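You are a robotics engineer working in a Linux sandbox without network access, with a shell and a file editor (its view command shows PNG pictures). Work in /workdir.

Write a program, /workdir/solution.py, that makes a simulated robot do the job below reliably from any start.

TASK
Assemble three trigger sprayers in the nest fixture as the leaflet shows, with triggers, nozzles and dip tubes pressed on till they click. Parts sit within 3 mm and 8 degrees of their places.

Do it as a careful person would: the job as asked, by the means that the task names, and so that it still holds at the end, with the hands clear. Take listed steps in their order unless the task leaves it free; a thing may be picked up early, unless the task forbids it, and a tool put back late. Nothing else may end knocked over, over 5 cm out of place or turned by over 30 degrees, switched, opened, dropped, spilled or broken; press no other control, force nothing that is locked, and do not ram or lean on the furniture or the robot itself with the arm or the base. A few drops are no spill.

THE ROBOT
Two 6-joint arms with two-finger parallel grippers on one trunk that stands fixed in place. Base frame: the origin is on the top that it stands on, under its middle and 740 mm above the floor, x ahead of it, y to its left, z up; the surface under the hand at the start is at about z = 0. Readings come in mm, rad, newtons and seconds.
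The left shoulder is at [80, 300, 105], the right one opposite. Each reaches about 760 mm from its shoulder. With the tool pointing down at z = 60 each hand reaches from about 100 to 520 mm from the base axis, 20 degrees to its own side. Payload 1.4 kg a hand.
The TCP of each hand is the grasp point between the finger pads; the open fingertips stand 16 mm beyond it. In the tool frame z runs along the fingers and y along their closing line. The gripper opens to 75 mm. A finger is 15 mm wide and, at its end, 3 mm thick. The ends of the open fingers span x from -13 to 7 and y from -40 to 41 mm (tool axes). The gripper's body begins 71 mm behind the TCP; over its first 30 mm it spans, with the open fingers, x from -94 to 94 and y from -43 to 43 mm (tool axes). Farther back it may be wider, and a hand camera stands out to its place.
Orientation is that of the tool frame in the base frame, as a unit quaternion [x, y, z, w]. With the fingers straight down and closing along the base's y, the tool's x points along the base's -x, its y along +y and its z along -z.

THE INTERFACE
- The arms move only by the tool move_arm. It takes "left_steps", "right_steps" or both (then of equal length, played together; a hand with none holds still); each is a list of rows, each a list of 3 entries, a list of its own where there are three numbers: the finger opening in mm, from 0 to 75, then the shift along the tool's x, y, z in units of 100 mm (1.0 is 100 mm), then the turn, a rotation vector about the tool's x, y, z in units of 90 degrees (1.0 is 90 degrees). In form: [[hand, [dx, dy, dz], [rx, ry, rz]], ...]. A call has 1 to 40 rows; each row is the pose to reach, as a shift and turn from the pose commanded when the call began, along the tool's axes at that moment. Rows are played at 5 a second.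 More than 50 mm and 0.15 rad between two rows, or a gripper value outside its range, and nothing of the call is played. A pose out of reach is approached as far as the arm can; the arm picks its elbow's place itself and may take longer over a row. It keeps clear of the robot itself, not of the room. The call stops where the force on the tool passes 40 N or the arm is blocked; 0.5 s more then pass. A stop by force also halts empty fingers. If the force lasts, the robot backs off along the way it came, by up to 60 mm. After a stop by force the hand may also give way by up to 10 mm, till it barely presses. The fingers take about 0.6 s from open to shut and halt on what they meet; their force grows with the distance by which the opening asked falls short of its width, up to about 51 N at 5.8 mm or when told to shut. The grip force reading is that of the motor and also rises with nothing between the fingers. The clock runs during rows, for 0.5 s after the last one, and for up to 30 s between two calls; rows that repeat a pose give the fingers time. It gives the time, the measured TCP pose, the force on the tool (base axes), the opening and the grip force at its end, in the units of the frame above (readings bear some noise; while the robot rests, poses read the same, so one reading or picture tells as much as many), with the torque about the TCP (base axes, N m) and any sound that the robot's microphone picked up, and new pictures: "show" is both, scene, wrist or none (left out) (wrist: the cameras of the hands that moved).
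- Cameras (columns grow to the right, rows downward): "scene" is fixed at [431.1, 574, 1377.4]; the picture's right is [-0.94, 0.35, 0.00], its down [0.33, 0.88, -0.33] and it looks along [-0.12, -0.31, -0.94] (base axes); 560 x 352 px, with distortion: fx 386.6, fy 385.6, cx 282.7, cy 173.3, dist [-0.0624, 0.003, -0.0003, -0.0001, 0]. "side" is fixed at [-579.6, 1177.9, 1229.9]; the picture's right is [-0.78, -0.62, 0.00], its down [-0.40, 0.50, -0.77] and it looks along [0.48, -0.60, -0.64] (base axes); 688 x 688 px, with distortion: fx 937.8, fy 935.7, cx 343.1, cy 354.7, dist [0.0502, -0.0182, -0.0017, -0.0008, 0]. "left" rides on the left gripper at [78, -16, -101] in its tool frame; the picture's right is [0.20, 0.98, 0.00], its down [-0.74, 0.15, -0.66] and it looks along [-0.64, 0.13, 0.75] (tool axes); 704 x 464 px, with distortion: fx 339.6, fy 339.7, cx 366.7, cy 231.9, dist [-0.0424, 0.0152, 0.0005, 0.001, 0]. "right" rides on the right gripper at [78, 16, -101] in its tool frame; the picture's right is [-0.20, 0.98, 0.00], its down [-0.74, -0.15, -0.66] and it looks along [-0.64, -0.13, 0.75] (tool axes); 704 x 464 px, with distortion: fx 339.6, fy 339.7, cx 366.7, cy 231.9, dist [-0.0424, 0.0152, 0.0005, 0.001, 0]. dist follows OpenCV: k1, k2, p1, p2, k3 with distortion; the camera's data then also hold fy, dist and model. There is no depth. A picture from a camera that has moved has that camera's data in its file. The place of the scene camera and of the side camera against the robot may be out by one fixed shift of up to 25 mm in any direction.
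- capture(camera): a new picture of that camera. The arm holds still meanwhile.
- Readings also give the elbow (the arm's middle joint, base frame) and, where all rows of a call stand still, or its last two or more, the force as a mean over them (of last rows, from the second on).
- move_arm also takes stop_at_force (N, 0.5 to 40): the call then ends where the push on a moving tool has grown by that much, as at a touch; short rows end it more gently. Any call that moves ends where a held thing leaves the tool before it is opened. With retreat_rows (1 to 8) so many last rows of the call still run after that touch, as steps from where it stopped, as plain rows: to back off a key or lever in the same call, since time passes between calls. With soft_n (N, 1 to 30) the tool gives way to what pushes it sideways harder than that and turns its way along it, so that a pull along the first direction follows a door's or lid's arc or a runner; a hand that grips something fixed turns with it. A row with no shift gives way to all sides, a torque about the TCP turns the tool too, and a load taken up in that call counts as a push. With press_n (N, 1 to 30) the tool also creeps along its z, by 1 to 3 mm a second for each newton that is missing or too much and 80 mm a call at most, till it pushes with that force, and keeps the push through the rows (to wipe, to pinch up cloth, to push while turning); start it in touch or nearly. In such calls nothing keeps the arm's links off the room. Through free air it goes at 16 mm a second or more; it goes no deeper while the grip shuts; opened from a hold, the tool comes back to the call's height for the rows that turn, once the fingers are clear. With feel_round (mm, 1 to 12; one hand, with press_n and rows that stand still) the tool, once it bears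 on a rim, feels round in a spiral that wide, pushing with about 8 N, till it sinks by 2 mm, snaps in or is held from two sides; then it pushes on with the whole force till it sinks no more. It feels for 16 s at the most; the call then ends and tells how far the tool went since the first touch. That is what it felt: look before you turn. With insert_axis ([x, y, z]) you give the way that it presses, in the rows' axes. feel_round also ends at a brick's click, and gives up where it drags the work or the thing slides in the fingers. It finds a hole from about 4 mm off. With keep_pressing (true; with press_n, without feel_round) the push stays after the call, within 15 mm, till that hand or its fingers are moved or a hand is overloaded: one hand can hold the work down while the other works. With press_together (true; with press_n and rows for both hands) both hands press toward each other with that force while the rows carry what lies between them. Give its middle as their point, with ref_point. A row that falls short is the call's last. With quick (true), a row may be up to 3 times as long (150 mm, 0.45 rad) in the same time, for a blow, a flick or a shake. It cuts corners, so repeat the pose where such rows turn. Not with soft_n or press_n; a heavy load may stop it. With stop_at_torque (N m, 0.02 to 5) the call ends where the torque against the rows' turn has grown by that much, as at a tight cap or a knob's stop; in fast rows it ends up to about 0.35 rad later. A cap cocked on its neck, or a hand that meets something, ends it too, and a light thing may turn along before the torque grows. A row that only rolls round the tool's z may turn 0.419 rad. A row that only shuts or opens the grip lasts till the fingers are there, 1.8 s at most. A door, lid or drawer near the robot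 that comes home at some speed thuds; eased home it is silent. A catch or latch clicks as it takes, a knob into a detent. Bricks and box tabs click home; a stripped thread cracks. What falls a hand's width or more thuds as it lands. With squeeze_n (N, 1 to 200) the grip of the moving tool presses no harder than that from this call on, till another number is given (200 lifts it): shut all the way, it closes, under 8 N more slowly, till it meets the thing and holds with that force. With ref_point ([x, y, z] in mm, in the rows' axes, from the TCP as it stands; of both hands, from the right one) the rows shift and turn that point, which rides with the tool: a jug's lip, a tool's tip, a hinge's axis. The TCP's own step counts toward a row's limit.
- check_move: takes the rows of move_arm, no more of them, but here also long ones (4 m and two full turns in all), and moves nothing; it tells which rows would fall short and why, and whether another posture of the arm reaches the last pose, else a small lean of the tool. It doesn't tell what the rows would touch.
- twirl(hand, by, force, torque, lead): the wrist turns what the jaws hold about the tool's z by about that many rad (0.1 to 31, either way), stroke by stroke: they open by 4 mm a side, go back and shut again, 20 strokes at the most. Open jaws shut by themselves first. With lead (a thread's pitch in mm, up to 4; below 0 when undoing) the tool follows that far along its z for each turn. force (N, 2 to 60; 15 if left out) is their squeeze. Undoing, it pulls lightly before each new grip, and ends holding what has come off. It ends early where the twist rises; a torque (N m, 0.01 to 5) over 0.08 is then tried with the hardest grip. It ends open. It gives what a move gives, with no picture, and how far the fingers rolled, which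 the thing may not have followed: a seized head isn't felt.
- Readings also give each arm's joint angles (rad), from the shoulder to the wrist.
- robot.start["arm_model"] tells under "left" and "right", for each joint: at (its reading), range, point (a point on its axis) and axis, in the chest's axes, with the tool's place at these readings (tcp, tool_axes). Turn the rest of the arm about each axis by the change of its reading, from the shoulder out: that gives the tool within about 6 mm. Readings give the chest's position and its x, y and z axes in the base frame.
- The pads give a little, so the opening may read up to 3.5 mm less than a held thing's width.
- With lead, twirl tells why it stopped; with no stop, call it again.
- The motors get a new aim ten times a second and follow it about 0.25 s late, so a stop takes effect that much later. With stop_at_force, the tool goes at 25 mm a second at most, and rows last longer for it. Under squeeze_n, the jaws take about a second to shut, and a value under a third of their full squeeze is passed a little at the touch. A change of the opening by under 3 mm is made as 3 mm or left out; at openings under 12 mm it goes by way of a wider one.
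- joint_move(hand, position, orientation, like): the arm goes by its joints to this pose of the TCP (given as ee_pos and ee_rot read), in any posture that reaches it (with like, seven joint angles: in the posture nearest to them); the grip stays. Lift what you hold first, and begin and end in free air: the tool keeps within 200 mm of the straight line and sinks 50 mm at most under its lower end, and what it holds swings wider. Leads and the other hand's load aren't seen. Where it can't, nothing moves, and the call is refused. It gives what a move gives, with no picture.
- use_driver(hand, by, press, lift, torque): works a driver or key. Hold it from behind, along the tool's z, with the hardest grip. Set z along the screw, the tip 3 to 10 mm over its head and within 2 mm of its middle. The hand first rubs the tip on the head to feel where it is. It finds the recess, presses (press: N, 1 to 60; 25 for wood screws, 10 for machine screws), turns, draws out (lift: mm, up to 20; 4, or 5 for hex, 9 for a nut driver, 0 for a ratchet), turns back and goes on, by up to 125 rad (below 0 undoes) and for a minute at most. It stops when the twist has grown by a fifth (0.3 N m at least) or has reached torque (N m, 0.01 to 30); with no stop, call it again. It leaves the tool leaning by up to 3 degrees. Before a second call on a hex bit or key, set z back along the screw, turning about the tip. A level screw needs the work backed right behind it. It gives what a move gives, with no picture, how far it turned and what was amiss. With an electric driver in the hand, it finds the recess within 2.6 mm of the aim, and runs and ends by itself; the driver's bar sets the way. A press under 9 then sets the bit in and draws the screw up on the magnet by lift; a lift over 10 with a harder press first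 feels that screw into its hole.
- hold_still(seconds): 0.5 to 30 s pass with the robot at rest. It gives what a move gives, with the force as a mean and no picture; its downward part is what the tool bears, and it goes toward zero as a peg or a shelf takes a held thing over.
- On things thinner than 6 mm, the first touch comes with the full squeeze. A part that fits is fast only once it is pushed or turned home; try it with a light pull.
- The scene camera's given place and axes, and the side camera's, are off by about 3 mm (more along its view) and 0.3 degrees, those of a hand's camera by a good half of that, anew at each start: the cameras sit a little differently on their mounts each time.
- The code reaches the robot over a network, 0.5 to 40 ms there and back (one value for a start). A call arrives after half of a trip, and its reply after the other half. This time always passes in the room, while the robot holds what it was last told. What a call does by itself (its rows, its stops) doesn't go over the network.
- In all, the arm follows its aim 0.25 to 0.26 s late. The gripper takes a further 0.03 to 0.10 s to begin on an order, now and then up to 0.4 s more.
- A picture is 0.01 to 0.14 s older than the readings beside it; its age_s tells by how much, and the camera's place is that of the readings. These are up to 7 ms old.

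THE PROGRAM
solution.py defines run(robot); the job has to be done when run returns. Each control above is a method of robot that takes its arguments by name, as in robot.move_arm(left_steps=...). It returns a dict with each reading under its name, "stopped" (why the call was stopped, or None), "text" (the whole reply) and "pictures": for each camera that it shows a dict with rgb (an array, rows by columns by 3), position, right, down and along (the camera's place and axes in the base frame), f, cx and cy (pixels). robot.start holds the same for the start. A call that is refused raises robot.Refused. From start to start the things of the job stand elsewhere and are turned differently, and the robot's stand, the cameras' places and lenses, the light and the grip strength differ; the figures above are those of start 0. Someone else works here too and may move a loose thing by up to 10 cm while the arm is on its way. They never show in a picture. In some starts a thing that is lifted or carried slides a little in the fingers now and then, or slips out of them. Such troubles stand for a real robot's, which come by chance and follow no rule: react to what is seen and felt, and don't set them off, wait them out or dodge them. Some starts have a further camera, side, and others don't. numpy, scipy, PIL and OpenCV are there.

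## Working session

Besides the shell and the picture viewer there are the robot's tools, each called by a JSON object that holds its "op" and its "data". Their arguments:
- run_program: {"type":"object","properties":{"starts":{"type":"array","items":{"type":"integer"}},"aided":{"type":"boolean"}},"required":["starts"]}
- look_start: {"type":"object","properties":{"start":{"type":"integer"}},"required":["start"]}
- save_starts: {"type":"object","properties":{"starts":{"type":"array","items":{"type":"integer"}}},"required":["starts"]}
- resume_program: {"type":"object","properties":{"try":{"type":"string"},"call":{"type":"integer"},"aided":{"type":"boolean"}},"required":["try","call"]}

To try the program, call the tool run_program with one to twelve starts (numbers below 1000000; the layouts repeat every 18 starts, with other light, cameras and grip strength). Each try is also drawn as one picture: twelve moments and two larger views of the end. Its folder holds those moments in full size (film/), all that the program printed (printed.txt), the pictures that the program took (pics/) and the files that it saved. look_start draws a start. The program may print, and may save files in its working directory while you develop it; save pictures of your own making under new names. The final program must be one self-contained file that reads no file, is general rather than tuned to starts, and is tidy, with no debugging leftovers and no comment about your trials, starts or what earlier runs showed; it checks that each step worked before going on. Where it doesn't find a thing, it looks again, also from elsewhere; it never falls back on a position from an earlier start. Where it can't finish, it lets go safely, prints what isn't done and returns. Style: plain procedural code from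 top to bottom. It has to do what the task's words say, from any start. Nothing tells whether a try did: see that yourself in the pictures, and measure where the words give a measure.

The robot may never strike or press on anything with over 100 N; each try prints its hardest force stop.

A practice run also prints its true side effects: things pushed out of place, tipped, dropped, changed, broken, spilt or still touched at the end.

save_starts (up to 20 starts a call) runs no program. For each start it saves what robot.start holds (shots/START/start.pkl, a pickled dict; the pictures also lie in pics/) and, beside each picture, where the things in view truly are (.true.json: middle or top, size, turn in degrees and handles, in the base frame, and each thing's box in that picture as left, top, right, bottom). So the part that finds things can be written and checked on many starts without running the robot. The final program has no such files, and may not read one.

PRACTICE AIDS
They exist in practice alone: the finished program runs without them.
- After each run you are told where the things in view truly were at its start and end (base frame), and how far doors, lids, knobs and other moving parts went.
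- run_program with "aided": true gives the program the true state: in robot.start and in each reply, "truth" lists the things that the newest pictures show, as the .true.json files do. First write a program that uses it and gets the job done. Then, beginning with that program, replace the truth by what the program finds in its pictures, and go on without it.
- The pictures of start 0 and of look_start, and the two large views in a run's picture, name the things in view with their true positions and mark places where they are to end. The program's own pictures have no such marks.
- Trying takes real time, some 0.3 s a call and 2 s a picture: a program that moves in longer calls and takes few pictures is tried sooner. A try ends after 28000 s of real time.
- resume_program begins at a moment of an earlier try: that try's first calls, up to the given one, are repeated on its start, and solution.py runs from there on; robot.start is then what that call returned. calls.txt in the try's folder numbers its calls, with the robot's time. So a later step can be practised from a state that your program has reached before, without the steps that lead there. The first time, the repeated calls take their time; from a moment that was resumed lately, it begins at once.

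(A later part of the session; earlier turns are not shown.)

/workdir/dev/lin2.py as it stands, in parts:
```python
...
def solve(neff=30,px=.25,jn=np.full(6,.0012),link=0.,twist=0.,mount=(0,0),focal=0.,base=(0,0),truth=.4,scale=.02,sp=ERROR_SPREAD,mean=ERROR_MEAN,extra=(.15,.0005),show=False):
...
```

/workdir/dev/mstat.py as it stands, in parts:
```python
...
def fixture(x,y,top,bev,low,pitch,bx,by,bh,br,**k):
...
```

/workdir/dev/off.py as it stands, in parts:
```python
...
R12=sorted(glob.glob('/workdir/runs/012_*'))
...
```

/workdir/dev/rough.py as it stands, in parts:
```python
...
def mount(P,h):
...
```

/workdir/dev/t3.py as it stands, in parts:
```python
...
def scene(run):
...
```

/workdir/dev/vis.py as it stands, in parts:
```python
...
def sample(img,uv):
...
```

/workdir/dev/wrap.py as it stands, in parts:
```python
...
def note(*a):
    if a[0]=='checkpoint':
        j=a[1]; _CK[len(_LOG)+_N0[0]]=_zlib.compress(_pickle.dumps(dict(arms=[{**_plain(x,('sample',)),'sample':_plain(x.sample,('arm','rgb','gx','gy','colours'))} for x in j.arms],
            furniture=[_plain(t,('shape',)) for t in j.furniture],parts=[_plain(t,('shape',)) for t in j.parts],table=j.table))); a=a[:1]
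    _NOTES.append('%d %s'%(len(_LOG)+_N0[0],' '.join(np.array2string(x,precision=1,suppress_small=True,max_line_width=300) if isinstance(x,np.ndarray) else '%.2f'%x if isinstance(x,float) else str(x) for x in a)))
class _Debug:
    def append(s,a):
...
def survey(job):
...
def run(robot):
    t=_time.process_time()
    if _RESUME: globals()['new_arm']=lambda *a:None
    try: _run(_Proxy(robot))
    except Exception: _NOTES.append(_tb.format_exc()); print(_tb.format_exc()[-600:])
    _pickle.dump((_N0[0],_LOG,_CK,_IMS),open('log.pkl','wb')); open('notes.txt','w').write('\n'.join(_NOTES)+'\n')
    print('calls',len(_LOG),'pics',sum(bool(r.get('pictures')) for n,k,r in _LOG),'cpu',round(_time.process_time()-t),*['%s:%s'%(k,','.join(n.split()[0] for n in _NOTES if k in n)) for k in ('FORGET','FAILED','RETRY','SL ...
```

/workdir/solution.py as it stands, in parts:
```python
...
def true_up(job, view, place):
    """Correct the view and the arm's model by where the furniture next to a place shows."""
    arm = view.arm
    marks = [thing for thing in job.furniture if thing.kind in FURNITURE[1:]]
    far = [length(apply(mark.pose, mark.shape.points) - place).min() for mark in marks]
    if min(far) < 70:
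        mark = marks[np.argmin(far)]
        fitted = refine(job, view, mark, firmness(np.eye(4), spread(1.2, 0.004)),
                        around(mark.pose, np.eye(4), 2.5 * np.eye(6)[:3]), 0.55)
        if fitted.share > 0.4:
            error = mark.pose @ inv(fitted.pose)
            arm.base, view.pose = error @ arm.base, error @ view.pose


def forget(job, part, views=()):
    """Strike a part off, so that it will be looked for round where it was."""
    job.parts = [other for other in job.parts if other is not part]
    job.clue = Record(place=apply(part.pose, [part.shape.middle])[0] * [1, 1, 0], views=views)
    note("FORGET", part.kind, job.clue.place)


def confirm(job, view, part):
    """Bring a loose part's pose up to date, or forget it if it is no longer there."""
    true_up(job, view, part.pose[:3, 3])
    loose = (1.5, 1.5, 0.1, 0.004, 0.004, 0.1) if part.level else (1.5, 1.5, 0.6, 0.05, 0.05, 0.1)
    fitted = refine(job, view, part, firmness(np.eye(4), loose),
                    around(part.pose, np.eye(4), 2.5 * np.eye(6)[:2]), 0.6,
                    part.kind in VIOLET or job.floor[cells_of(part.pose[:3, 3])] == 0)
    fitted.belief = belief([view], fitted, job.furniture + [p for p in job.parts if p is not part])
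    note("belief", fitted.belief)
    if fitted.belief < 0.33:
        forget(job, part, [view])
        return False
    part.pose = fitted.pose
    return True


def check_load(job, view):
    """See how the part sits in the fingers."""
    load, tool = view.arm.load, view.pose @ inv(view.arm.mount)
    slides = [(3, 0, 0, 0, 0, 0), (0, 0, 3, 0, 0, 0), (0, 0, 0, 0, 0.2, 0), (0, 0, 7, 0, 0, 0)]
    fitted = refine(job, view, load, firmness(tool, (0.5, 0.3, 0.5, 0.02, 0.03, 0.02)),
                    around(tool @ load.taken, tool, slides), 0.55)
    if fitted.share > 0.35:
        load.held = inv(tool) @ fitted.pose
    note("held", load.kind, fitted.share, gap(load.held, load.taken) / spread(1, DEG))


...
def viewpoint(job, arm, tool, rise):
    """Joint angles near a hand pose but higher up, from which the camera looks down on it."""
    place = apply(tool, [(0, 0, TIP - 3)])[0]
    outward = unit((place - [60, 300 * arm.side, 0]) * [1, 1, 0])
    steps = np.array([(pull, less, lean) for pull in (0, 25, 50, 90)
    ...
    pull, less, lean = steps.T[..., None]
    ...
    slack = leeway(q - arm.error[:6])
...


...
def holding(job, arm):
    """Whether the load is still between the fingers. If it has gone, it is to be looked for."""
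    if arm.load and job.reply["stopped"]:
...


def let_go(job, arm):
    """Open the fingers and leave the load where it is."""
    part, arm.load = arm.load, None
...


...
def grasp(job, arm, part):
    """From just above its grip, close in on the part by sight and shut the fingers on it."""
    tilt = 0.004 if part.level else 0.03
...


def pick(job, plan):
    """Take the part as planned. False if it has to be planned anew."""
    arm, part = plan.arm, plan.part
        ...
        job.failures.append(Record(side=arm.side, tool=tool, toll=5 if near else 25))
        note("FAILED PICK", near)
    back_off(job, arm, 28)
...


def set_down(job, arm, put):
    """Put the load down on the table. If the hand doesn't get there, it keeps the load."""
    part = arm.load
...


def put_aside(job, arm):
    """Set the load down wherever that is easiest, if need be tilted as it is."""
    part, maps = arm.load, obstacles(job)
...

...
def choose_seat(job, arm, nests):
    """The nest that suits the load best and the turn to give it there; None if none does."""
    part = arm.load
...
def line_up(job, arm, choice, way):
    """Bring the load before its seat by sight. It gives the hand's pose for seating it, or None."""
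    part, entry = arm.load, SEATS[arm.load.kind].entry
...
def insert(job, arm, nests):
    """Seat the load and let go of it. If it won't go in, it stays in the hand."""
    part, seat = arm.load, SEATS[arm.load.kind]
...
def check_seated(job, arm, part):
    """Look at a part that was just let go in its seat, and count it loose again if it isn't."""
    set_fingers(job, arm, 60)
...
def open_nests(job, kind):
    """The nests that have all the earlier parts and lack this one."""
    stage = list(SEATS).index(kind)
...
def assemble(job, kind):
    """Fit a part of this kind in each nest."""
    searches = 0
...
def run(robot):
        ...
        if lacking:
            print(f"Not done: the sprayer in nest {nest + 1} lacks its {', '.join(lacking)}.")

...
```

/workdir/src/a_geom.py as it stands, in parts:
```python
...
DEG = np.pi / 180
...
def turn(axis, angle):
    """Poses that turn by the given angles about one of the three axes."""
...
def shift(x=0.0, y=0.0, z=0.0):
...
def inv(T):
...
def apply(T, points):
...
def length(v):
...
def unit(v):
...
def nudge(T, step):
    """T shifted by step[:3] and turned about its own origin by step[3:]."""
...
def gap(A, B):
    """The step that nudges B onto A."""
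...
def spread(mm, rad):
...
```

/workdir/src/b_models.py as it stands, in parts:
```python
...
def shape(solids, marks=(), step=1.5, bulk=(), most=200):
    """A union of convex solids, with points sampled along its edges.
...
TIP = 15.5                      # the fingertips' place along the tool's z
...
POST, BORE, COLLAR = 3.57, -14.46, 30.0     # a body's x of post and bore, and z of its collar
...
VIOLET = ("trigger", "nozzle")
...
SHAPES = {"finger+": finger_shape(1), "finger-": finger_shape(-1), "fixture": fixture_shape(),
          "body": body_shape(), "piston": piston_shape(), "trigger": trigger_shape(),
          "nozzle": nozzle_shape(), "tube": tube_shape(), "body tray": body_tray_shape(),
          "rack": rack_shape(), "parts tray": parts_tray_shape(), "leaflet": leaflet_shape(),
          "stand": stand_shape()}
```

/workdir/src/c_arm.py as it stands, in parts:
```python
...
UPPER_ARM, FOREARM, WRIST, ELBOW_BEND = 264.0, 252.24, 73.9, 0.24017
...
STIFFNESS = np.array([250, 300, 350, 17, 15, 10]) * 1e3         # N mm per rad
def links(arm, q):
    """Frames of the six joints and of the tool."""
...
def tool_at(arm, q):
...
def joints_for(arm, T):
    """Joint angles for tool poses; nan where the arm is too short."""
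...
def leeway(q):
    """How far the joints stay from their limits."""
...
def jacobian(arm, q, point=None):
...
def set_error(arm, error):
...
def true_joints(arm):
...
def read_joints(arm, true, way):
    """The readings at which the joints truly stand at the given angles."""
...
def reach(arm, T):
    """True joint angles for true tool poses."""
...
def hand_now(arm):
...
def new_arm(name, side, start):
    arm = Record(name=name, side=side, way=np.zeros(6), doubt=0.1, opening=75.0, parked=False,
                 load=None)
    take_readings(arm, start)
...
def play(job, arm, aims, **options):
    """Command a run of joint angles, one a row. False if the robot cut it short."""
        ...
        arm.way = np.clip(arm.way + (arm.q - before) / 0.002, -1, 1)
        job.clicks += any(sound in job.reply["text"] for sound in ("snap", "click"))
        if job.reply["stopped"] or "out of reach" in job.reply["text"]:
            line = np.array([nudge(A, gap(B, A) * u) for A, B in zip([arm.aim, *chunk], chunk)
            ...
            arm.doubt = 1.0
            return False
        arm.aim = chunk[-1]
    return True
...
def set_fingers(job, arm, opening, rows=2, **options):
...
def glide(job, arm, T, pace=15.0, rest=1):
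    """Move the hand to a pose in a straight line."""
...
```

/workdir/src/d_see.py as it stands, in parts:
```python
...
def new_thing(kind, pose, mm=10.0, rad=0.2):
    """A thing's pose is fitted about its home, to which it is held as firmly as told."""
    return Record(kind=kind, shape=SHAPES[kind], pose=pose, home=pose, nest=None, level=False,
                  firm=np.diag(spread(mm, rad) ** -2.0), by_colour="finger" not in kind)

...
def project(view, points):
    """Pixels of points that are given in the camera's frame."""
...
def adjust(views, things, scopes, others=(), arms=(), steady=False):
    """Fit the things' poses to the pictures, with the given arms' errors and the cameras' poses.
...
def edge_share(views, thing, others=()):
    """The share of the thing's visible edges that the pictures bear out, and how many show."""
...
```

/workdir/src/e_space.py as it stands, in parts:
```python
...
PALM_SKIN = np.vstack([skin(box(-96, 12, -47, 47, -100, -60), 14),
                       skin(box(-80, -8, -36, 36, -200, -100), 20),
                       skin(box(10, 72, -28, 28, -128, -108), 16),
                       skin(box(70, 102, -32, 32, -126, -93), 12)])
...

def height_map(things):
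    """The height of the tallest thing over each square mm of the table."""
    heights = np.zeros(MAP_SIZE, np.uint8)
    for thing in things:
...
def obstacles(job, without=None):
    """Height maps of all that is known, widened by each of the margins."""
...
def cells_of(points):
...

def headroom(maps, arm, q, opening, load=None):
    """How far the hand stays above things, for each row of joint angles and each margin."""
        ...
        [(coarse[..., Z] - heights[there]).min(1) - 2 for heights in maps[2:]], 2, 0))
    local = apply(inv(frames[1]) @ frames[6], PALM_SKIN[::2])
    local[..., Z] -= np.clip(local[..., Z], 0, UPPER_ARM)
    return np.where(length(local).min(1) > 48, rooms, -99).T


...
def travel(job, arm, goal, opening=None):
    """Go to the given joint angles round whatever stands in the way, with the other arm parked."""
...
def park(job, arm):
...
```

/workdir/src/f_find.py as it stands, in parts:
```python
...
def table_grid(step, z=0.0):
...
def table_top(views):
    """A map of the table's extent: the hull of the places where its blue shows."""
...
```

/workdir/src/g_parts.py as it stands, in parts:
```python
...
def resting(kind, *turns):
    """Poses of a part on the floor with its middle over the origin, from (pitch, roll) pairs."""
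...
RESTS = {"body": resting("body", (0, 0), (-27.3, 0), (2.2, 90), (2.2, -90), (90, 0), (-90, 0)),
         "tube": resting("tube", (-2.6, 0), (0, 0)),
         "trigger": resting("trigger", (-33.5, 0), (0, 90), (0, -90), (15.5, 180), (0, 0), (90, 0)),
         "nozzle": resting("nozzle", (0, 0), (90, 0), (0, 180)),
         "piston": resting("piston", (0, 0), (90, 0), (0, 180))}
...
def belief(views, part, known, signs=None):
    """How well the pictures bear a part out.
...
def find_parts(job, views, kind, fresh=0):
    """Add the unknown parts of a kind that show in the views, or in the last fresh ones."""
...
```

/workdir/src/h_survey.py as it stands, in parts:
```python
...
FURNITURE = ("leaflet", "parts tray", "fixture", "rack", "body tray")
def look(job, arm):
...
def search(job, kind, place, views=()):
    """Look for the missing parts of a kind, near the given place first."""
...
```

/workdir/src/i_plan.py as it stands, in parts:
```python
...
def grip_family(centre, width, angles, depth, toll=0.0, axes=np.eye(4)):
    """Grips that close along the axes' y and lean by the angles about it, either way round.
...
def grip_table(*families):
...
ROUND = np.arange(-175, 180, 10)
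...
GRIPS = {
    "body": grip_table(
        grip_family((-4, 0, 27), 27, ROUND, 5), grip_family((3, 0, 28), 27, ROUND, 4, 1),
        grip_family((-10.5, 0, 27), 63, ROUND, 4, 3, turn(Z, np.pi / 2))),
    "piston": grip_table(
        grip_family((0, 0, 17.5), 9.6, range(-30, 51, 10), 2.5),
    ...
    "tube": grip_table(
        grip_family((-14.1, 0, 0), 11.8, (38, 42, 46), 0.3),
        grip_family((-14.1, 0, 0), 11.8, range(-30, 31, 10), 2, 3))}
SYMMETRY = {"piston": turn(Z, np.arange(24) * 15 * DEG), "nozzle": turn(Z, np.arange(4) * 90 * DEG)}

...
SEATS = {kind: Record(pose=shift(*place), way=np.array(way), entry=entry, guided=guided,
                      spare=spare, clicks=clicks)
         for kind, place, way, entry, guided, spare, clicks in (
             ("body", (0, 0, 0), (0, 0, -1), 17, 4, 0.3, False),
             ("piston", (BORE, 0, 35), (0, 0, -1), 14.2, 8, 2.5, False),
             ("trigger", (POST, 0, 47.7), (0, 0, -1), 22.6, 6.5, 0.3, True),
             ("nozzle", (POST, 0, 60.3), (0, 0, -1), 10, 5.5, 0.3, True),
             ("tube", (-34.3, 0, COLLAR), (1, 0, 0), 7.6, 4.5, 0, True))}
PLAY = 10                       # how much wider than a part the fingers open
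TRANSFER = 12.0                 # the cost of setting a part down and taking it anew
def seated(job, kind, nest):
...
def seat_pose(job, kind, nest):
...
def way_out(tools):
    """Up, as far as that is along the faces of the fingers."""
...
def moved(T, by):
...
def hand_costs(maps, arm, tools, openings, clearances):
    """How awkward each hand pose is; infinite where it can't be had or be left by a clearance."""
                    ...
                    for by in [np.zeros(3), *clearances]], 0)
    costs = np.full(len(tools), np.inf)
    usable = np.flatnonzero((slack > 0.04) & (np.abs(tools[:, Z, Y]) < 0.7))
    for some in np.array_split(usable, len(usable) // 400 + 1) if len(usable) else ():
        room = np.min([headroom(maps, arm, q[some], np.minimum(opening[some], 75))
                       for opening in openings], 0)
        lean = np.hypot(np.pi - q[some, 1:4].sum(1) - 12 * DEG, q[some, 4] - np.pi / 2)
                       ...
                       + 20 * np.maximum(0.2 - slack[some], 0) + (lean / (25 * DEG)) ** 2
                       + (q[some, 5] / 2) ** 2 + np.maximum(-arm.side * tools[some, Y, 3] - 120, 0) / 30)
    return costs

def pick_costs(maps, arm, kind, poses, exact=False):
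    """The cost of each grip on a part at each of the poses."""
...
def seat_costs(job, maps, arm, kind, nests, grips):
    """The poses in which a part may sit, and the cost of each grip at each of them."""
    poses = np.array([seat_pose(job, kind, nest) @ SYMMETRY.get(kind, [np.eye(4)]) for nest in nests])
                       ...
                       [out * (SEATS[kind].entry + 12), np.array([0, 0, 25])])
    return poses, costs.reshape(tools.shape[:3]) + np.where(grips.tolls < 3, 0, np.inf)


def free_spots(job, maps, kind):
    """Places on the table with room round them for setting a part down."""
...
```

```bash
cd /workdir && cp -r src /tmp/src018 && python3 - <<'EOF'
import re
def sub(f,a,b):
    s=open(f).read(); assert s.count(a)==1,(f,a,s.count(a)); open(f,'w').write(s.replace(a,b))
# ---- arm
sub('src/c_arm.py','''                 load=None)''','''                 load=None, failures=[])''')
sub('src/c_arm.py','''        job.clicks += any(sound in job.reply["text"] for sound in ("snap", "click"))
''','''        heard = job.reply["text"].partition("heard:")[2]
        job.clicks += heard.count("snap") + heard.count("click") - heard.count("pop")
''')
sub('src/c_arm.py','''        return False
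    note("miss"''','''        miss = gap(tool_at(arm, arm.q), tool_at(arm, at)) / spread(5, 0.04)
        return not job.reply["stopped"] and length(miss) < 1
    note("miss"''')
# ---- space
sub('src/e_space.py','''

def height_map(things):''','''HAND_BALLS = np.array([         # x, y, z and radius, for the left hand
    (95, -23, -111, 13), (-69, 36, -67, 33), (-78, -47, -62, 24), (-14, 31, -45, 31),
    (-13, -31, -36, 38), (3, 16, -114, 52)])


def height_map(things):''')
sub('src/e_space.py','''def headroom(maps''','''def elbow_room(arm, frames):
    """How far the hand and wrist stay from the robot's mast, its feet and both upper arms."""
    y = 300 * arm.side
    joints = [frame[:, None, :3, 3] for frame in frames]
    centres = np.hstack([apply(frames[6], HAND_BALLS[:, :3] * [1, arm.side, 1]), *joints[3:5]])
    rooms = []
    for start, end, radius in (((13, 0, 0), (-14, 0, 77), 41), ((-14, 0, 77), (-116, 0, 400), 27),
                               ((60, y, 0), (60, y, 59), 88), ((60, -y, 0), (60, -y, 370), 88),
                               (joints[1], joints[2], 45)):
        rod, out = np.subtract(end, start), centres - start
        share = np.clip((out * rod).sum(-1) / length(rod) ** 2, 0, 1)
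        rooms.append(length(out - share[..., None] * rod) - radius - [*HAND_BALLS[:, 3], 42, 42])
    return np.min(rooms, (0, 2))


def headroom(maps''')
sub('src/e_space.py','''    local = apply(inv(frames[1]) @ frames[6], PALM_SKIN[::2])
    local[..., Z] -= np.clip(local[..., Z], 0, UPPER_ARM)
    return np.where(length(local).min(1) > 48, rooms, -99).T
''','''    return np.minimum(rooms, elbow_room(arm, frames) + 3).T
''')
# ---- plan
sub('src/i_plan.py','''        grip_family((-10.5, 0, 27), 63, ROUND, 4, 3, turn(Z, np.pi / 2))),''','''        grip_family((-10.5, 0, 27), 63, ROUND, 4, 3, turn(Z, np.pi / 2)),
        grip_family((-33.5, 0, COLLAR), 30.8, ROUND, 4, 5),
        grip_family((POST, 0, 54), 9.9, range(-60, 61, 10), 3, 8),
        grip_family((POST, 0, 55), 9.9, range(-60, 61, 10), 2, 8, turn(Z, np.pi / 2))),''')
sub('src/i_plan.py','''        grip_family((-14.1, 0, 0), 11.8, (38, 42, 46), 0.3),''','''        grip_family((-15.1, 0, 0), 11.8, (38, 42), 0.3),
        grip_family((-14.1, 0, 0), 11.8, (38, 42, 46), 0.3, 2.9),''')
sub('src/i_plan.py','''SYMMETRY = {''','''

def put_table(kind, *groups):
    """Ways to set a part down. Each group is a rest, then poses from which it tips into that."""
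    sizes = [len(group) for group in groups]
    return Record(poses=resting(kind, *sum(groups, [])),
                  ends=np.repeat(np.cumsum([0, *sizes[:-1]]), sizes))


PUTS = {"body": put_table("body", [(0, 0), (0, 10), (0, -10)], [(-27.3, 0)]),
        "piston": put_table("piston", [(0, 0), (8, 0), (-8, 0)], [(90, 0), (115, 0)]),
        "trigger": put_table("trigger", [(-33.5, 0), (0, 0), (40, 0), (-33.5, 35), (-33.5, -35)],
                             [(90, 0), (80, 0)]),
        "nozzle": put_table("nozzle", [(0, 0), (20, 0), (-20, 0)], [(90, 0), (110, 0)]),
        "tube": put_table("tube", [(-2.6, 0)])}
SYMMETRY = {''')
sub('src/i_plan.py','''(-34.3, 0, COLLAR), (1''','''(-34.3, 0, COLLAR + 0.3), (1''')
sub('src/i_plan.py','''                       + (q[some, 5] / 2) ** 2 + np.maximum(-arm.side * tools[some, Y, 3] - 120, 0) / 30)
''','''                       + np.interp(elbow_room(arm, links(arm, q[some])), (-3, 10, 30), (12, 3, 0))
                       + np.maximum(-arm.side * tools[some, Y, 3] - 110, 0) / 15
                       + (q[some, 5] / 2) ** 2)
        for tool, toll in arm.failures:
            costs[some] += toll * np.exp(-length(gap(tools[some], tool) / spread(15, 0.3)) ** 2)
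''')
s=open('src/i_plan.py').read()
s=s[:s.index('def free_spots')]+'''def free_places(job, maps, kind):
    """Poses on the table with room round them for setting a part down, in 16 turns each."""
    free = (job.table & (maps[0] == 0)).astype(np.uint8)
    points = table_grid(10).reshape(-1, 3)
    room = cv2.distanceTransform(free, cv2.DIST_L2, 5)[cells_of(points)]
    room -= SHAPES[kind].radius
    scores = np.minimum(room, 70) - 0.15 * length(points - [210, 0, 0]) - 500 * (room < 15)
    spots = []
    while not spots or len(spots) < 10 and scores.max() > -400:
        spots.append(points[scores.argmax()])
        scores[length(points - spots[-1]) < 90] = -999
    return (shift(*np.transpose(spots))[:, None] @ turn(Z, np.arange(16) * np.pi / 8)).reshape(-1, 4, 4)


def plan_moves(job, part, nests):
    """The cheapest way to get a part to one of the nests, by way of the table if need be.

    It gives the arm and grip to take it with and, unless it then goes straight to its
    seat, how to set it down. With no nests, any grip will do.
    """
    kind, grips, puts, maps = part.kind, GRIPS[part.kind], PUTS[part.kind], obstacles(job, part)
    alike = SYMMETRY.get(kind, np.eye(4)[None])
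    take = np.array([pick_costs(maps, arm, kind, part.pose @ alike, True) for arm in job.arms])
    direct = np.array([seat_costs(job, maps, arm, kind, nests, grips).min((0, 1)) if nests
                       else grips.tolls for arm in job.arms])
    onward, costs = direct, []
    places = free_places(job, maps, kind) @ puts.poses[:, None]
    for count, enough in ((1, 2 * TRANSFER), (len(places), 5 * TRANSFER)):
        if (take + onward[:, None]).min() < enough or np.isinf(take.min() + direct.min()):
            break
        costs += [[pick_costs(maps, arm, kind, poses) for arm in job.arms]
                  for poses in places[len(costs):count]]
        for _ in range(4):
            left = (costs + onward[:, None]).min((1, 3))
            if kind in SYMMETRY:
                same = left[0].reshape((-1, 16, 1) if kind == "piston" else (-1, 4, 4))
                same[:] = same.min(1, keepdims=True)
            left = left[puts.ends[:count]] + 3 * (puts.ends != np.arange(len(places)))[:count, None]
            put = costs + left[:, None, :, None] + TRANSFER
            onward = np.minimum(direct, put.min((0, 2)))
    total = take + onward[:, None]
    side, k, g = np.unravel_index(total.argmin(), total.shape)
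    plan = Record(part=part, nests=nests, cost=total.min(), arm=job.arms[side], alike=alike[k],
                  grip=grips.poses[g], width=grips.widths[g], put=None)
    if onward[side, g] < direct[side, g]:
        i, j = np.unravel_index(put[:, side, :, g].argmin(), put[:, side, :, g].shape)
        plan.put = Record(part=places[puts.ends[i], j], tool=places[i, j] @ plan.grip)
    return plan
'''
s=s.replace('''    """The poses in which a part may sit, and the cost of each grip at each of them."""''','''    """The cost of each grip for each turn in which a part may sit in each of the nests."""''')
s=s.replace('return poses, costs.reshape','return costs.reshape')
open('src/i_plan.py','w').write(s)
EOF
cat > src/j_act.py <<'EOF'


# ---------------------------------------------------------------- close looks

STEPS = np.kron(np.eye(6), [[1], [-1]])     # both ways along each axis, then about each
SLIDES = [(0, 0, down, 0, tilt, 0) for down, tilt in (
    (3, 0), (0, 0.2), (0, -0.2), (-2.5, 0), (6, 0), (3, 0.25), (3, -0.25), (0, 0.45), (0, -0.45))]
POCKET_PLAY = np.array([1.4, 1.4, 0, 0, 0, 2 * DEG])


def stirred(pose, frame, steps):
    """The pose as moved by each step, which is given along and about the frame's axes."""
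    return frame @ nudge(np.eye(4), steps) @ inv(frame) @ pose


def refine(job, view, thing, start, sigmas, steps=(), frame=None, by_colour=False):
    """The thing as fitted to one view about a start, or about a step from it if that fits badly.

    The sigmas say how freely it may move along and about the axes of the frame.
    """
    rigid = Record(**{**vars(view), "firm": view.firm * 1e4})
    load = view.arm.load
    if load:
        load.pose = view.pose @ inv(view.arm.mount) @ load.held
    others = [t for t in [*job.furniture, *job.parts, load] if t and t is not thing]
    frame = shift(*start[:3, 3]) if frame is None else frame
    slack = gap(stirred(start, frame, np.diag(sigmas)), start)
    best = None
    for pose in stirred(start, frame, [np.zeros(6), *steps]):
        trial = new_thing(thing.kind, pose)
        trial.firm, trial.by_colour = np.linalg.inv(slack.T @ slack), by_colour
        adjust([rigid], [trial], (7, 5, 3.5, 2.5, 2), others, steady=True)
        share, count = edge_share([view], trial, others)
        trial.share = share * count / (count + 3)
        best = trial if best is None or trial.share > best.share + 0.03 else best
        if best.share > 0.55:
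            break
    note("refine", thing.kind, best.share, count, gap(best.pose, start) / spread(1, DEG))
    job.debug.append((view, best, others))
    return best


def true_up(job, view, place):
    """Correct the view and the arm's model by where the furniture next to a place shows."""
    arm = view.arm
    marks = [thing for thing in job.furniture if thing.kind in FURNITURE[1:]]
    far = [length(apply(mark.pose, mark.shape.points) - place).min() for mark in marks]
    if min(far) < 70:
        mark = marks[np.argmin(far)]
        fitted = refine(job, view, mark, mark.pose, spread(1.2, 0.004), 2.5 * STEPS[:6])
        if fitted.share > 0.4:
            error = mark.pose @ inv(fitted.pose)
            arm.base, view.pose = error @ arm.base, error @ view.pose


def forget(job, part, views=()):
    """Strike a part off, so that it will be looked for round where it was."""
    job.parts = [other for other in job.parts if other is not part]
    job.clues.append((part.kind, apply(part.pose, [part.shape.middle])[0] * [1, 1, 0], views))
    note("FORGET", *job.clues[-1][:2])


def confirm(job, view, part):
    """Bring a loose part's pose up to date, or forget it if it is no longer there."""
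    true_up(job, view, part.pose[:3, 3])
    loose = (1.5, 1.5, 0.1, 0.004, 0.004, 0.1) if part.level else (1.5, 1.5, 0.6, 0.05, 0.05, 0.1)
    fitted = refine(job, view, part, part.pose, loose, 2.5 * STEPS[:4],
                    by_colour=part.kind in VIOLET or job.floor[cells_of(part.pose[:3, 3])] == 0)
    fitted.belief = belief([view], fitted, job.furniture + [p for p in job.parts if p is not part])
    note("belief", fitted.belief)
    if fitted.belief < 0.33:
        forget(job, part, [view])
        return False
    part.pose = fitted.pose
    return True


def check_load(job, view, fresh=False):
    """See how the part sits in the fingers.

    One picture tells no depth: a part that was just taken is fitted across the line of
    sight, and later on by how it would slide and tilt under its weight.
    """
    load, tool = view.arm.load, view.pose @ inv(view.arm.mount)
    pads = tool @ shift(z=TIP - 3)
    way = np.cross((pads - view.pose)[:3, 3], tool[:3, Y]) if fresh else np.array([0, 0, -1])
    frame = pads @ turn(Y, np.arctan2(way @ tool[:3, X], way @ tool[:3, Z]))
    fitted = refine(job, view, load, tool @ load.taken, (0.15, 0.3, 1.0, 0.02, 0.03, 0.02),
                    2 * STEPS[4:6] if fresh else SLIDES, frame)
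    note("held", load.kind, fitted.share, gap(inv(tool) @ fitted.pose, load.taken) / spread(1, DEG))
    if fitted.share > 0.35:
        load.held = inv(tool) @ fitted.pose
        load.taken = load.held if fresh else load.taken


def check_body(job, view, nest):
    """Bring a body's place in its pocket up to date, with what sits on it. It gives the fit."""
    body, home = seated(job, "body", nest), seat_pose(job, "body", nest)
    fitted = refine(job, view, body, home, (0.8, 0.8, 0.1, 0.002, 0.002, 0.015), 2 * STEPS[:4])
    if fitted.share > 0.3:
        body.pose = nudge(home, np.clip(gap(fitted.pose, home), -POCKET_PLAY, POCKET_PLAY))
        for part in job.parts:
            if part.nest == nest and part is not body:
                part.pose = seat_pose(job, part.kind, nest)
    return fitted


def viewpoint(job, arm, tool, rise):
    """Joint angles near a hand pose but higher up, from which the camera looks down on it."""
    place = apply(tool, [(0, 0, TIP - 3)])[0]
    outward = unit((place - [60, 300 * arm.side, 0]) * [1, 1, 0])
    steps = np.array([(pull, less, lean) for pull in (-25, 0, 25, 50, 90)
                      for less in (-25, 0, 15, 30, 50) for lean in (-35, -20, -10, 0, 10, 20, 35)])
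    pull, less, lean = steps.T[..., None]
    poses = nudge(tool, np.hstack([(rise - less) * unit([0, 0, 1] - tool[:3, Z]) - pull * outward,
                                   lean * DEG * np.cross(outward, [0, 0, 1])]))
    q, cameras = reach(arm, poses), poses @ arm.mount
    spots = project(arm.sample, apply(inv(cameras), [place])[:, 0]) / arm.sample.size
    slack = leeway(q - arm.error[:6])
    room = headroom(obstacles(job), arm, np.nan_to_num(q), 75)[:, 2]
    return q[np.argmin(np.abs(steps) @ [0.4, 1, 1] + 30 * np.maximum(8 - room, 0)
                       + 2000 * length(spots - spots.clip(0.13, (0.87, 0.68)))
                       + 300 * np.maximum(0.75 - unit(cameras[:, :3, 3] - place)[:, Z], 0)
                       + 1e5 * np.maximum(0.04 - slack, 0))]


# ---------------------------------------------------------------- handling

FLEX = 0.16                     # mm by which each newton lifts the hand, unseen by the readings
PROBES = [(0, 0), (0, 0), (1.4, 0), (-1.4, 0), (0, 1.3), (0, -1.3), (2.7, 0), (-2.7, 0)]


def holding(job, arm):
    """Whether the load is still between the fingers. If it has gone, it is to be looked for."""
    if arm.load and job.reply["stopped"]:
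        set_fingers(job, arm, 0, 4)
    if arm.load and arm.width < arm.load.width - 5.5:
        arm.load.pose = hand_now(arm) @ arm.load.held
        forget(job, arm.load)
        arm.load = None
    return bool(arm.load)


def let_go(job, arm):
    """Open the fingers and leave the load where it is."""
    part, arm.load = arm.load, None
    part.pose = hand_now(arm) @ part.held
    job.parts.append(part)
    set_fingers(job, arm, part.width + PLAY)


def back_off(job, arm, far):
    now = hand_now(arm)
    for share in (1, 0.7, 0.4):
        goal = moved(now, share * far * way_out(now))
        if leeway(reach(arm, goal) - arm.error[:6]) > -0.05:
            return glide(job, arm, goal, 10, 0)
    return False


def shut(job, arm, tool, width):
    """Shut the fingers gently, holding a pose. False unless they meet something of that width."""
    aim = read_joints(arm, reach(arm, tool), arm.way)
    for arm.opening, rows in ((width + 6.5, 1), (width + 3.2, 1), (0, 3)):
        play(job, arm, [aim] * rows)
    return -4.5 < arm.width - width < 2.5


def grasp(job, arm, part):
    """From just above its grip, close in on the part by sight and shut the fingers on it."""
    tilt = 0.004 if part.level else 0.03
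    fitted = refine(job, look(job, arm), part, part.pose, (0.5, 0.5, 0.5, tilt, tilt, 0.04),
                    2 * STEPS[:4])
    tool, meant = fitted.pose @ part.grip, inv(part.grip)
    if fitted.share > 0.35 and glide(job, arm, tool, 5) and shut(job, arm, tool, part.width):
        off = 0.5 * gap(inv(hand_now(arm)) @ fitted.pose, meant)
        note("grip", part.kind, off / spread(1, DEG), arm.width, part.width, arm.force)
        part.held = part.taken = nudge(meant, off * [1, 0, 1, 0, 1, 0])
        arm.load, job.parts = part, [other for other in job.parts if other is not part]
        check_load(job, look(job, arm), True)
    else:
        note("no grip", fitted.share, arm.width, part.width)
        set_fingers(job, arm, max(arm.opening, part.width + PLAY))


def widest_opening(job, arm, part, tool):
    """How far there is room to open the fingers round the part."""
    openings = np.minimum(part.width + PLAY + np.array([0, 5, 10, 15]), 75)
    room = headroom(obstacles(job, part), arm, reach(arm, np.array([tool] * 3)), openings[1:])
    return openings[np.cumprod(room[:, 1] > 0.6).sum()]


def pick(job, plan):
    """Take the part as planned. False if it has to be planned anew."""
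    arm, part = plan.arm, plan.part
    part.pose, part.grip, part.width = part.pose @ plan.alike, plan.grip, plan.width
    planned = part.pose @ part.grip
    set_error(arm, arm.error)
    travel(job, arm, viewpoint(job, arm, planned, 75), 75)
    if not confirm(job, look(job, arm), part):
        arm.failures.append((planned, 2))
        return False
    tool = part.pose @ part.grip
    if length(gap(tool, planned) / spread(4, 6 * DEG)) > 1:
        return False
    near = (travel(job, arm, reach(arm, moved(tool, 28 * way_out(tool))),
                   widest_opening(job, arm, part, tool))
            and glide(job, arm, moved(tool, 6 * way_out(tool)), 8))
    if near:
        grasp(job, arm, part)
    if not arm.load:
        arm.failures.append((tool, 5 if near else 25))
        note("FAILED PICK", near)
    back_off(job, arm, 28)
    return holding(job, arm)


def set_down(job, arm, put):
    """Put the load down on the table. If the hand doesn't get there, it keeps the load."""
    part = arm.load
    if travel(job, arm, reach(arm, shift(z=25) @ put.tool)) and holding(job, arm):
        check_load(job, look(job, arm))
        lowest = apply(put.tool @ part.held, part.shape.corners)[:, Z].min()
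        feed(job, arm, shift(z=max(0.5 - lowest, -0.5)) @ put.tool, np.array([0, 0, -1]), 7, 0)
        if holding(job, arm):
            let_go(job, arm)
            middles = apply(np.array([part.pose, put.part]), [part.shape.middle])[:, 0]
            part.pose, part.level = moved(put.part, (middles[0] - middles[1]) * [1, 1, 0]), True
        back_off(job, arm, 28)
    arm.failures.append((put.tool, 25 if arm.load else 2))


def put_aside(job, arm):
    """Set the load down wherever that is easiest, if need be tilted as it is."""
    part, puts, maps = arm.load, PUTS[arm.load.kind], obstacles(job)
    as_it_is = hand_now(arm) @ part.held
    corners = apply(as_it_is, part.shape.corners)
    as_it_is = shift(*-corners.mean(0)[:2], -corners[:, Z].min()) @ as_it_is
    places = free_places(job, maps, part.kind) @ np.array([*puts.poses, as_it_is])[:, None]
    tools, ends = shift(z=1) @ places @ part.grip, [*puts.ends, -1]
    costs = hand_costs(maps, arm, tools.reshape(-1, 4, 4), [part.width + PLAY],
                       [np.array([0, 0, 30])]).reshape(tools.shape[:2])
    costs[1:] += 12
    costs[-1] += 20
    for k in np.argsort(costs, None)[:3]:
        i, j = np.unravel_index(k, costs.shape)
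        if holding(job, arm) and costs[i, j] < np.inf:
            set_down(job, arm, Record(part=places[ends[i], j], tool=tools[i, j]))
    if holding(job, arm):
        now = hand_now(arm)
        feed(job, arm, shift(z=TIP - now[Z, 3]) @ now, np.array([0, 0, -1]), now[Z, 3] - TIP, 0)
        let_go(job, arm)
        back_off(job, arm, 40)
        forget(job, part)


def shortfall(arm, goal, way):
    """How far the hand truly stands short of a pose."""
    return (gap(goal, hand_now(arm))[:3] - [0, 0, FLEX * max(arm.force[Z], 0)]) @ way


def feed(job, arm, goal, way, start, end):
    """Step toward a hand pose, from and to so far short of it, till something resists."""
    for short in np.linspace(start, end, int(abs(start - end) / 3.5) + 2):
        if not glide(job, arm, moved(goal, -short * way), 5) or arm.force @ way < -7:
            break
        note("in", short, gap(hand_now(arm), goal)[:3], arm.force)


def lean_on(job, arm, way, force):
    """Push harder by so many newtons, bending each soft joint by what that force needs."""
    q = true_joints(arm)
    J = jacobian(arm, q, apply(tool_at(arm, q), [(0, 0, TIP - 3)])[0])
    ahead = J[:3].T @ way / STIFFNESS + np.linalg.solve(J, [0, 0, FLEX * way[Z], 0, 0, 0])
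    return play(job, arm, joints_for(arm, arm.aim) + np.outer([1, 2, 3, 3, 3], force * ahead / 3))


def press(job, arm, way):
    """Push harder and harder till it clicks, then ease off to a light touch."""
    for _ in range(8):
        if job.clicks > 0 or arm.force @ way < -27 or not lean_on(job, arm, way, 5):
            break
        note("press", arm.force, job.clicks)
    for _ in range(3):
        if arm.force @ way < -6:
            lean_on(job, arm, way, max(arm.force @ way + 4, -10))
            note("ease", arm.force, job.clicks)


def drive_home(job, arm, goal, way):
    """Press the load on. If the fingers meet the work before it clicks, take it farther back."""
    part = arm.load
    press(job, arm, way)
    for _ in range(2):
        if job.clicks > 0 or not holding(job, arm):
            return
        note("REGRIP", shortfall(arm, goal, way))
        before = moved(goal, -shortfall(arm, goal, way) * way)
        goal = moved(before, -2.5 * way - [0, 0, 1.2 * length(way[:2])])
        part.held = part.taken = inv(goal) @ before @ part.held
        set_fingers(job, arm, part.width + PLAY)
        glide(job, arm, goal, 5)
        if shut(job, arm, goal, part.width):
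            press(job, arm, way)


def choose_seat(job, arm, nests):
    """The nest that suits the load best and the turn to give it there; None if none does."""
    part = arm.load
    costs = seat_costs(job, obstacles(job), arm, part.kind, nests,
                       grip_table([(part.grip, part.width, 0)]))
    i, j, _ = np.unravel_index(costs.argmin(), costs.shape)
    if np.isinf(costs.min()):
        return None
    return Record(nest=nests[i], alike=SYMMETRY.get(part.kind, [np.eye(4)])[j])


def line_up(job, arm, choice, way):
    """Bring the load before its seat by sight. It gives the hand's pose for seating it, or None."""
    part, entry = arm.load, SEATS[arm.load.kind].entry
    goal = seat_pose(job, part.kind, choice.nest) @ choice.alike @ inv(part.held)
    moving = travel(job, arm, reach(arm, moved(goal, -(entry + 13) * way)))
    for short in (entry + 6, None):
        if not holding(job, arm):
            return None
        if not moving:
            arm.failures.append((goal, 25))
            return None
        view = look(job, arm)
        check_load(job, view)
        true_up(job, view, goal[:3, 3] * [1, 1, 0.5])
        if part.kind != "body":
            check_body(job, view, choice.nest)
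        if length(gap(inv(part.held), part.grip) / spread(3.5, 8 * DEG)) > 1:
            part.grip, part.taken = inv(part.held), part.held
            note("SLID")
            if not choose_seat(job, arm, [choice.nest]):
                return None
        goal = seat_pose(job, part.kind, choice.nest) @ choice.alike @ inv(part.held)
        moving = short and glide(job, arm, moved(goal, -short * way), 6)
    return goal


def insert(job, arm, nests):
    """Seat the load and let go of it. If it won't go in, it stays in the hand."""
    part, seat = arm.load, SEATS[arm.load.kind]
    way, choice = job.fixture.pose[:3, :3] @ seat.way, choose_seat(job, arm, nests)
    set_error(arm, arm.error)
    job.clicks = 0
    for probe in PROBES if choice else ():
        goal = line_up(job, arm, choice, way)
        if goal is None:
            return
        across = unit(np.cross(way, goal[:3, :3] @ arm.mount[:3, 3]))
        goal = moved(goal, probe @ np.array([np.cross(across, way), across]))
        feed(job, arm, goal, way, seat.entry + 2.5, seat.spare)
        guided = shortfall(arm, goal, way) < seat.guided
        note("FED", part.kind, probe, shortfall(arm, goal, way), arm.force)
        if guided and seat.clicks:
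            drive_home(job, arm, goal, way)
        if holding(job, arm) and (job.clicks > 0 if seat.clicks else guided):
            let_go(job, arm)
            part.nest, part.level = choice.nest, False
            part.pose = seat_pose(job, part.kind, choice.nest)
        if not arm.load:
            glide(job, arm, moved(hand_now(arm), -5 * way), 6, 0)
            back_off(job, arm, 22)
            return
        note("RETRY")
        glide(job, arm, moved(goal, -(seat.entry + 13 + 5 * guided) * way), 8)
        if guided:
            break
    arm.failures += [(goal, 5)] if choice else []


def check_seated(job, arm, part):
    """Look at a part that was just let go in its seat, and count it loose again if it isn't."""
    set_fingers(job, arm, 60)
    view, body = look(job, arm), seated(job, "body", part.nest)
    true_up(job, view, body.pose[:3, 3])
    snug = check_body(job, view, part.nest)
    free = refine(job, view, body, body.pose, (1.5, 1.5, 1.5, 0.05, 0.05, 0.05), 4 * STEPS[:5])
    off = length(gap(free.pose, body.pose) / spread(3, 6 * DEG))
    note("body", snug.share, free.share, off)
    if snug.share < 0.3 or (free.share > snug.share + 0.15 and off > 1):
        note("BODY OFF")
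        if part is body:
            part.nest, part.pose = None, free.pose
    if part is not body:
        sigmas = [*(0.3 + 1.5 * np.abs(SEATS[part.kind].way)), 0.02, 0.02, 0.03]
        fitted = refine(job, view, part, part.pose, sigmas)
        note("result", part.kind, fitted.share, gap(fitted.pose, part.pose) / spread(1, DEG))
        if job.clicks < 1 if SEATS[part.kind].clicks else fitted.share < 0.35:
            forget(job, part, [view])

EOF
cat > src/k_run.py <<'EOF'

# ---------------------------------------------------------------- the job

def open_nests(job, kind):
    """The nests that have all the earlier parts and lack this one."""
    stage = list(SEATS).index(kind)
    return [nest for nest in range(3) if sum(part.nest == nest for part in job.parts) == stage]


def neighbours(job, things, far):
    """The loose parts that lie near the things and weren't moved away before, nearest first."""
    points = np.vstack([apply(thing.pose, thing.shape.points) for thing in things])
    loose = [part for part in job.parts if part.nest is None and not part.cleared]
    gaps = [length(points - apply(part.pose, [part.shape.middle])).min() for part in loose]
    return [loose[k] for k in np.argsort(gaps) if gaps[k] < far]


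def clear_nests(job):
    """A plan for moving away a loose part that the bodies would cover or shut in, if there is one."""
    bodies = height_map([new_thing("body", seat_pose(job, "body", nest)) for nest in range(3)])
    later = Record(**{**vars(job), "floor": np.maximum(job.floor, bodies)})
    bodies = cv2.dilate(bodies, None, iterations=3)
    for part in neighbours(job, [job.fixture], 110):
        plan = plan_moves(job, part, [])
        covered = bodies[cells_of(apply(part.pose, part.shape.points))].any()
        if (np.inf if covered else plan_moves(later, part, []).cost) > plan.cost + 10:
            note("MAKE ROOM", part.kind, part.pose[:3, 3], covered)
            return plan
    return None


def next_move(job, loose, nests):
    """A plan for the easiest of the parts or, if none can be had, for making room round them."""
    plan = min((plan_moves(job, part, nests) for part in loose), key=lambda plan: plan.cost)
    for part in neighbours(job, [*loose, job.fixture], 70):
        if np.isinf(plan.cost):
            plan = plan_moves(job, part, [])
            note("MAKE ROOM", part.kind, part.pose[:3, 3], plan.cost)
    return plan


def carry_out(job, plan):
    arm, part = plan.arm, plan.part
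    if not pick(job, plan):
        return
    if plan.put:
        set_down(job, arm, plan.put)
    elif plan.nests:
        insert(job, arm, plan.nests)
    if holding(job, arm):
        note("PUT ASIDE")
        put_aside(job, arm)
        part.cleared = True
    elif part.nest is not None:
        check_seated(job, arm, part)


def assemble(job, kind):
    """Fit a part of this kind in each nest."""
    searched = False
    for _ in range(30):
        while job.clues:
            search(job, *job.clues.pop())
        note("checkpoint", job)
        nests = open_nests(job, kind)
        loose = [part for part in job.parts if part.kind == kind and part.nest is None]
        if not nests or (searched and not loose):
            return
        if not loose:
            searched = True
            search(job, kind, np.array([250, 100, 0]))
            continue
        plan = (kind == "body" and clear_nests(job)) or next_move(job, loose, nests)
        note("PLAN", plan.part.kind, plan.part.pose[:3, 3], plan.arm.name, plan.cost, bool(plan.put))
        if np.isinf(plan.cost):
            return
        carry_out(job, plan)


def run(robot):
    job = Record(robot=robot, reply=robot.start, clicks=0, clues=[], parts=[], debug=[],
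                 furniture=[new_thing("stand", np.eye(4))],
                 arms=[new_arm("left", 1, robot.start), new_arm("right", -1, robot.start)])
    job.floor = height_map(job.furniture)
    survey(job)
    job.fixture = next((thing for thing in job.furniture if thing.kind == "fixture"), None)
    for kind in SEATS if job.fixture else ():
        assemble(job, kind)
    for arm in job.arms:
        park(job, arm)
    for nest in range(3):
        lacking = [kind for kind in SEATS if not seated(job, kind, nest)]
        if lacking:
            print(f"Not done: the sprayer in nest {nest + 1} lacks its {', '.join(lacking)}.")
EOF
python3 - <<'EOF'
def sub(f,a,b):
    s=open(f).read(); assert s.count(a)==1,(f,a,s.count(a)); open(f,'w').write(s.replace(a,b))
sub('/workdir/src/d_see.py','''                  firm=np.diag(spread(mm, rad) ** -2.0), by_colour''','''                  cleared=False, firm=np.diag(spread(mm, rad) ** -2.0), by_colour''')
sub('/workdir/src/i_plan.py','''np.minimum(opening[some], 75))
                       for opening in openings], 0)''','''opening[some]) for opening in openings], 0)''')
sub('/workdir/src/i_plan.py','''    costs = np.full(len(tools), np.inf)
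    usable''','''    openings = [np.minimum(opening, np.full(len(tools), 75)) for opening in openings]
    costs = np.full(len(tools), np.inf)
    usable''')
EOF
cat > dev/t6.py <<'EOF'
"""plans on the surveyed scenes"""
__name__='x'
exec(open('dev/t3.py').read())
def scene_job(run):
    f='/tmp/job%s.pkl'%run[-3:]
    if not os.path.exists(f):
        arms,V,F=scene(run); job=Record(furniture=F,parts=[],floor=height_map(F),table=table_top(V),arms=arms)
        for kind in RESTS: find_parts(job,V,kind)
        pickle.dump(job,open(f,'wb'))
    job=pickle.load(open(f,'rb')); job.fixture=[t for t in job.furniture if t.kind=='fixture'][0]
    for a in job.arms: a.failures=[]
    for p in job.parts: p.cleared=False
    return job
def rehearse(job):
    for kind in SEATS:
        out=[]; t0=time.time()
        for it in range(14):
            nests=open_nests(job,kind); loose=[p for p in job.parts if p.kind==kind and p.nest is None]
            if not loose or not nests: break
            plan=(kind=='body' and clear_nests(job)) or next_move(job,loose,nests); p=plan.part
            if plan.cost>1e6: out.append('NOPLAN %s'%[q.pose[:3,3].round() for q in loose]); break
            T=p.pose@plan.alike@plan.grip; lean=lambda T:'%d'%np.degrees(np.arcsin(-T[2,0]))+('/%d'%np.degrees(np.arcsin(T[2,1])) if abs(T[2,1])>.1 else '')
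            if not plan.nests: out.append('ASIDE(%s@%d,%d)'%(p.kind,*p.pose[:2,3])); p.pose=free_places(job,obstacles(job,p),p.kind)[0]@RESTS[p.kind][0]; p.cleared=True
            elif plan.put: p.pose=plan.put.part; out.append('%s%.0f(%s>%s)'%(plan.arm.name[0],plan.cost,lean(T),lean(plan.put.tool)))
            else:
                c=seat_costs(job,obstacles(job,p),plan.arm,kind,nests,grip_table([(plan.grip,plan.width,0)])); i,j,_=np.unravel_index(c.argmin(),c.shape)
                p.nest=nests[i]; p.pose=seat_pose(job,kind,p.nest); out.append('%s%.0f'%(plan.arm.name[0].upper(),plan.cost)+('*' if kind=='tube' and apply(plan.grip,[(0,0,TIP)])[0,0]>-14.4 else ''))
        for n in open_nests(job,kind): q=new_thing(kind,seat_pose(job,kind,n)); q.nest=n; job.parts.append(q); out.append('MISSING')
        print(kind[:3],*out,'t%.0f'%(time.time()-t0),end=' | ')
    print()
for i in eval(sys.argv[1]):
    job=scene_job(R12[i]); print('s%d'%(int(R12[i][-3:])%18),end=' '); rehearse(job)
EOF
ls /tmp/job*.pkl | wc -l; export OMP_NUM_THREADS=1; (timeout 550 python3 dev/t6.py 'range(0,9)' > /tmp/a.txt 2>&1 &) ; timeout 550 python3 dev/t6.py 'range(9,18)' > /tmp/b.txt 2>&1; sleep 15; cat /tmp/a.txt /tmp/b.txt
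```

```text
10
s17 bod L0 L1 l14(-2>24) R1 t4 | pis R2 L2 r18(-20>-20) L2 t2 | tri l20(6>6) L7 r21(6>6) L8 l24(-6>-6) L10 t3 | noz L2 L2 R7 t1 | tub L9 L10* L22* t0 | 
Traceback (most recent call last):
  File "/workdir/dev/t6.py", line 32, in <module>
    job=scene_job(R12[i]); print('s%d'%(int(R12[i][-3:])%18),end=' '); rehearse(job)
                  ~~~^^^
IndexError: list index out of range
```

```bash
cd /workdir; cat dev/t3.py | head -30; ls runs | tr '\n' ' '; sleep 60; cat /tmp/a.txt
```

```text
exec(open('dev/off.py').read())
cal=pickle.load(open('dev/cal13.pkl','rb'))
def scene(run):
    arms,V=load_log(run); c=cal[run]
    for a,(m,e) in zip(arms,c[0]): a.mount=m; set_error(a,e)
    for v,p in zip(V,c[1]): place_camera(v); v.pose=p
    return arms,V,[new_thing(k,p) for k,p in c[2]]
if __name__=='__main__':
  for run in [R12[i] for i in eval(sys.argv[1])]:
    arms,V,F=scene(run); job=Record(furniture=F,parts=[],floor=height_map(F),table=table_top(V)); TR=[t for t in truth(int(run[-3:])) if t['name']!='leaflet']; print(run)
    for kind in RESTS:
        t0=time.time(); out=[]; note=lambda *a:out.append('%.2f/%d'%(a[4],a[3]))
        find_parts(job,V,kind); out.append('|')
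        for p in job.parts:
          if p.kind==kind:
            c=apply(p.pose,[MID[kind]])[0]
            t=min([t for t in TR if kind in t['name']],key=lambda t:length(c-t['centre'])); d=length(c-t['centre'])
            out.append('%.0fmm'%d+('/%.0fd'%(difference(kind,p.pose,true_pose(t)[1])/DEG)))
        print(' ',kind,*out,'t %.1f'%(time.time()-t0))
002_start1 003_start0 004_start0 005_start0 005_start19 006_start0 006_start18 006_start36 007_start18 007_start54 008_start16 008_start8 008_start9 009_start16 009_start8 009_start9 010_start0 010_start18 011_start110 011_start112 011_start113 011_start115 011_start116 011_start117 011_start118 011_start123 011_start124 012_start126 012_start127 012_start129 012_start131 012_start132 012_start137 012_start138 012_start139 012_start140 012_start143 013_start21 015_start21 016_start21 017_start20 017_start21 017_start22 018_start20 018_start21 018_start22 019_start21 019_start22 
```

```bash
cd /workdir; sleep 30; cat /tmp/a.txt; ps aux | grep t6 | head -3
```

```text
s0 bod L0 L5 l13(14>15) R0 t5 | pis L2 R3 R9 t1 | tri L8 r26(6>6) L8 ASIDE(trigger@162,-251) ASIDE(nozzle@333,101) ASIDE(nozzle@311,-43) NOPLAN [array([209.,  10.,   5.])] MISSING t10 | noz L2 L2 R3 t1 | tub L9* L10* L11* t0 | 
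s1 bod L0 l15(14>15) L2 MISSING t3 | pis L2 R2 L2 t1 | tri r20(13>13) L8 r21(3>3) L8 r21(13>13) L9 t3 | noz R2 L3 MISSING t0 | tub l23(9>12) L5 l25(10>12) L5 l26(0>2) L5 t2 | 
s3 bod L1 L1 L3 t2 | pis L2 L2 R2 t1 | tri L9 L10 L16 t0 | noz L2 R5 L18 t1 | tub L11* l25(0>2) L5 l26(0>2) L5 t1 | 
s5 bod l17(17>35) L2 l25(-25>-24) L0 l39(42/-27>50) L0 t9 | pis L1 L2 L2 t1 | tri L8 l19(26>-6) L6 l24(33>33) L9 t2 | noz L3 L3 L8 t1 | tub L10* L10* L11 t0 | 
s6 bod L1 L5 l15(15>15) L2 t5 | pis L2 L2 L2 t1 | tri L5 r16(13>13) L4 r22(-16>-16) L4 t2 | noz L2 L2 L4 t1 | tub L9* L10* L10* t0 | 
s11 bod ASIDE(nozzle@356,98) L1 l14(4>4) L1 l14(4>4) L1 t6 | pis L1 L2 L8 t1 | tri L7 r21(6>6) L8 r21(-3>-3) L8 t2 | noz L2 L2 L2 t1 | tub L9* L10* L10* t0 | 
s12 bod L1 L1 l13(4>4) R0 t4 | pis L2 R2 R2 t1 | tri R17 l20(6>6) L8 r25(-3>-3) L8 t2 | noz L2 L2 R2 t1 | tub L7 L19 L21* t0 | 
s13 bod R4 L6 l18(-24>-24) L0 t4 | pis L2 L2 R3 t1 | tri r20(3>3) L7 l21(-3>-3) L8 l22(-3>-3) L8 t3 | noz L2 L4 R4 t1 | tub L9* L12* L20* t0 | 
s14 bod L0 L1 l13(14>15) R1 t4 | pis L2 R2 R10 t1 | tri L9 L11 ASIDE(trigger@288,167) ASIDE(nozzle@334,114) NOPLAN [array([249.,  20.,   5.])] MISSING t6 | noz L2 L2 L11 t1 | tub L9* L11* L12* t0 | 
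agent     5749  0.0  0.0   4320  2688 ?        S    11:21   0:00 grep t6
```

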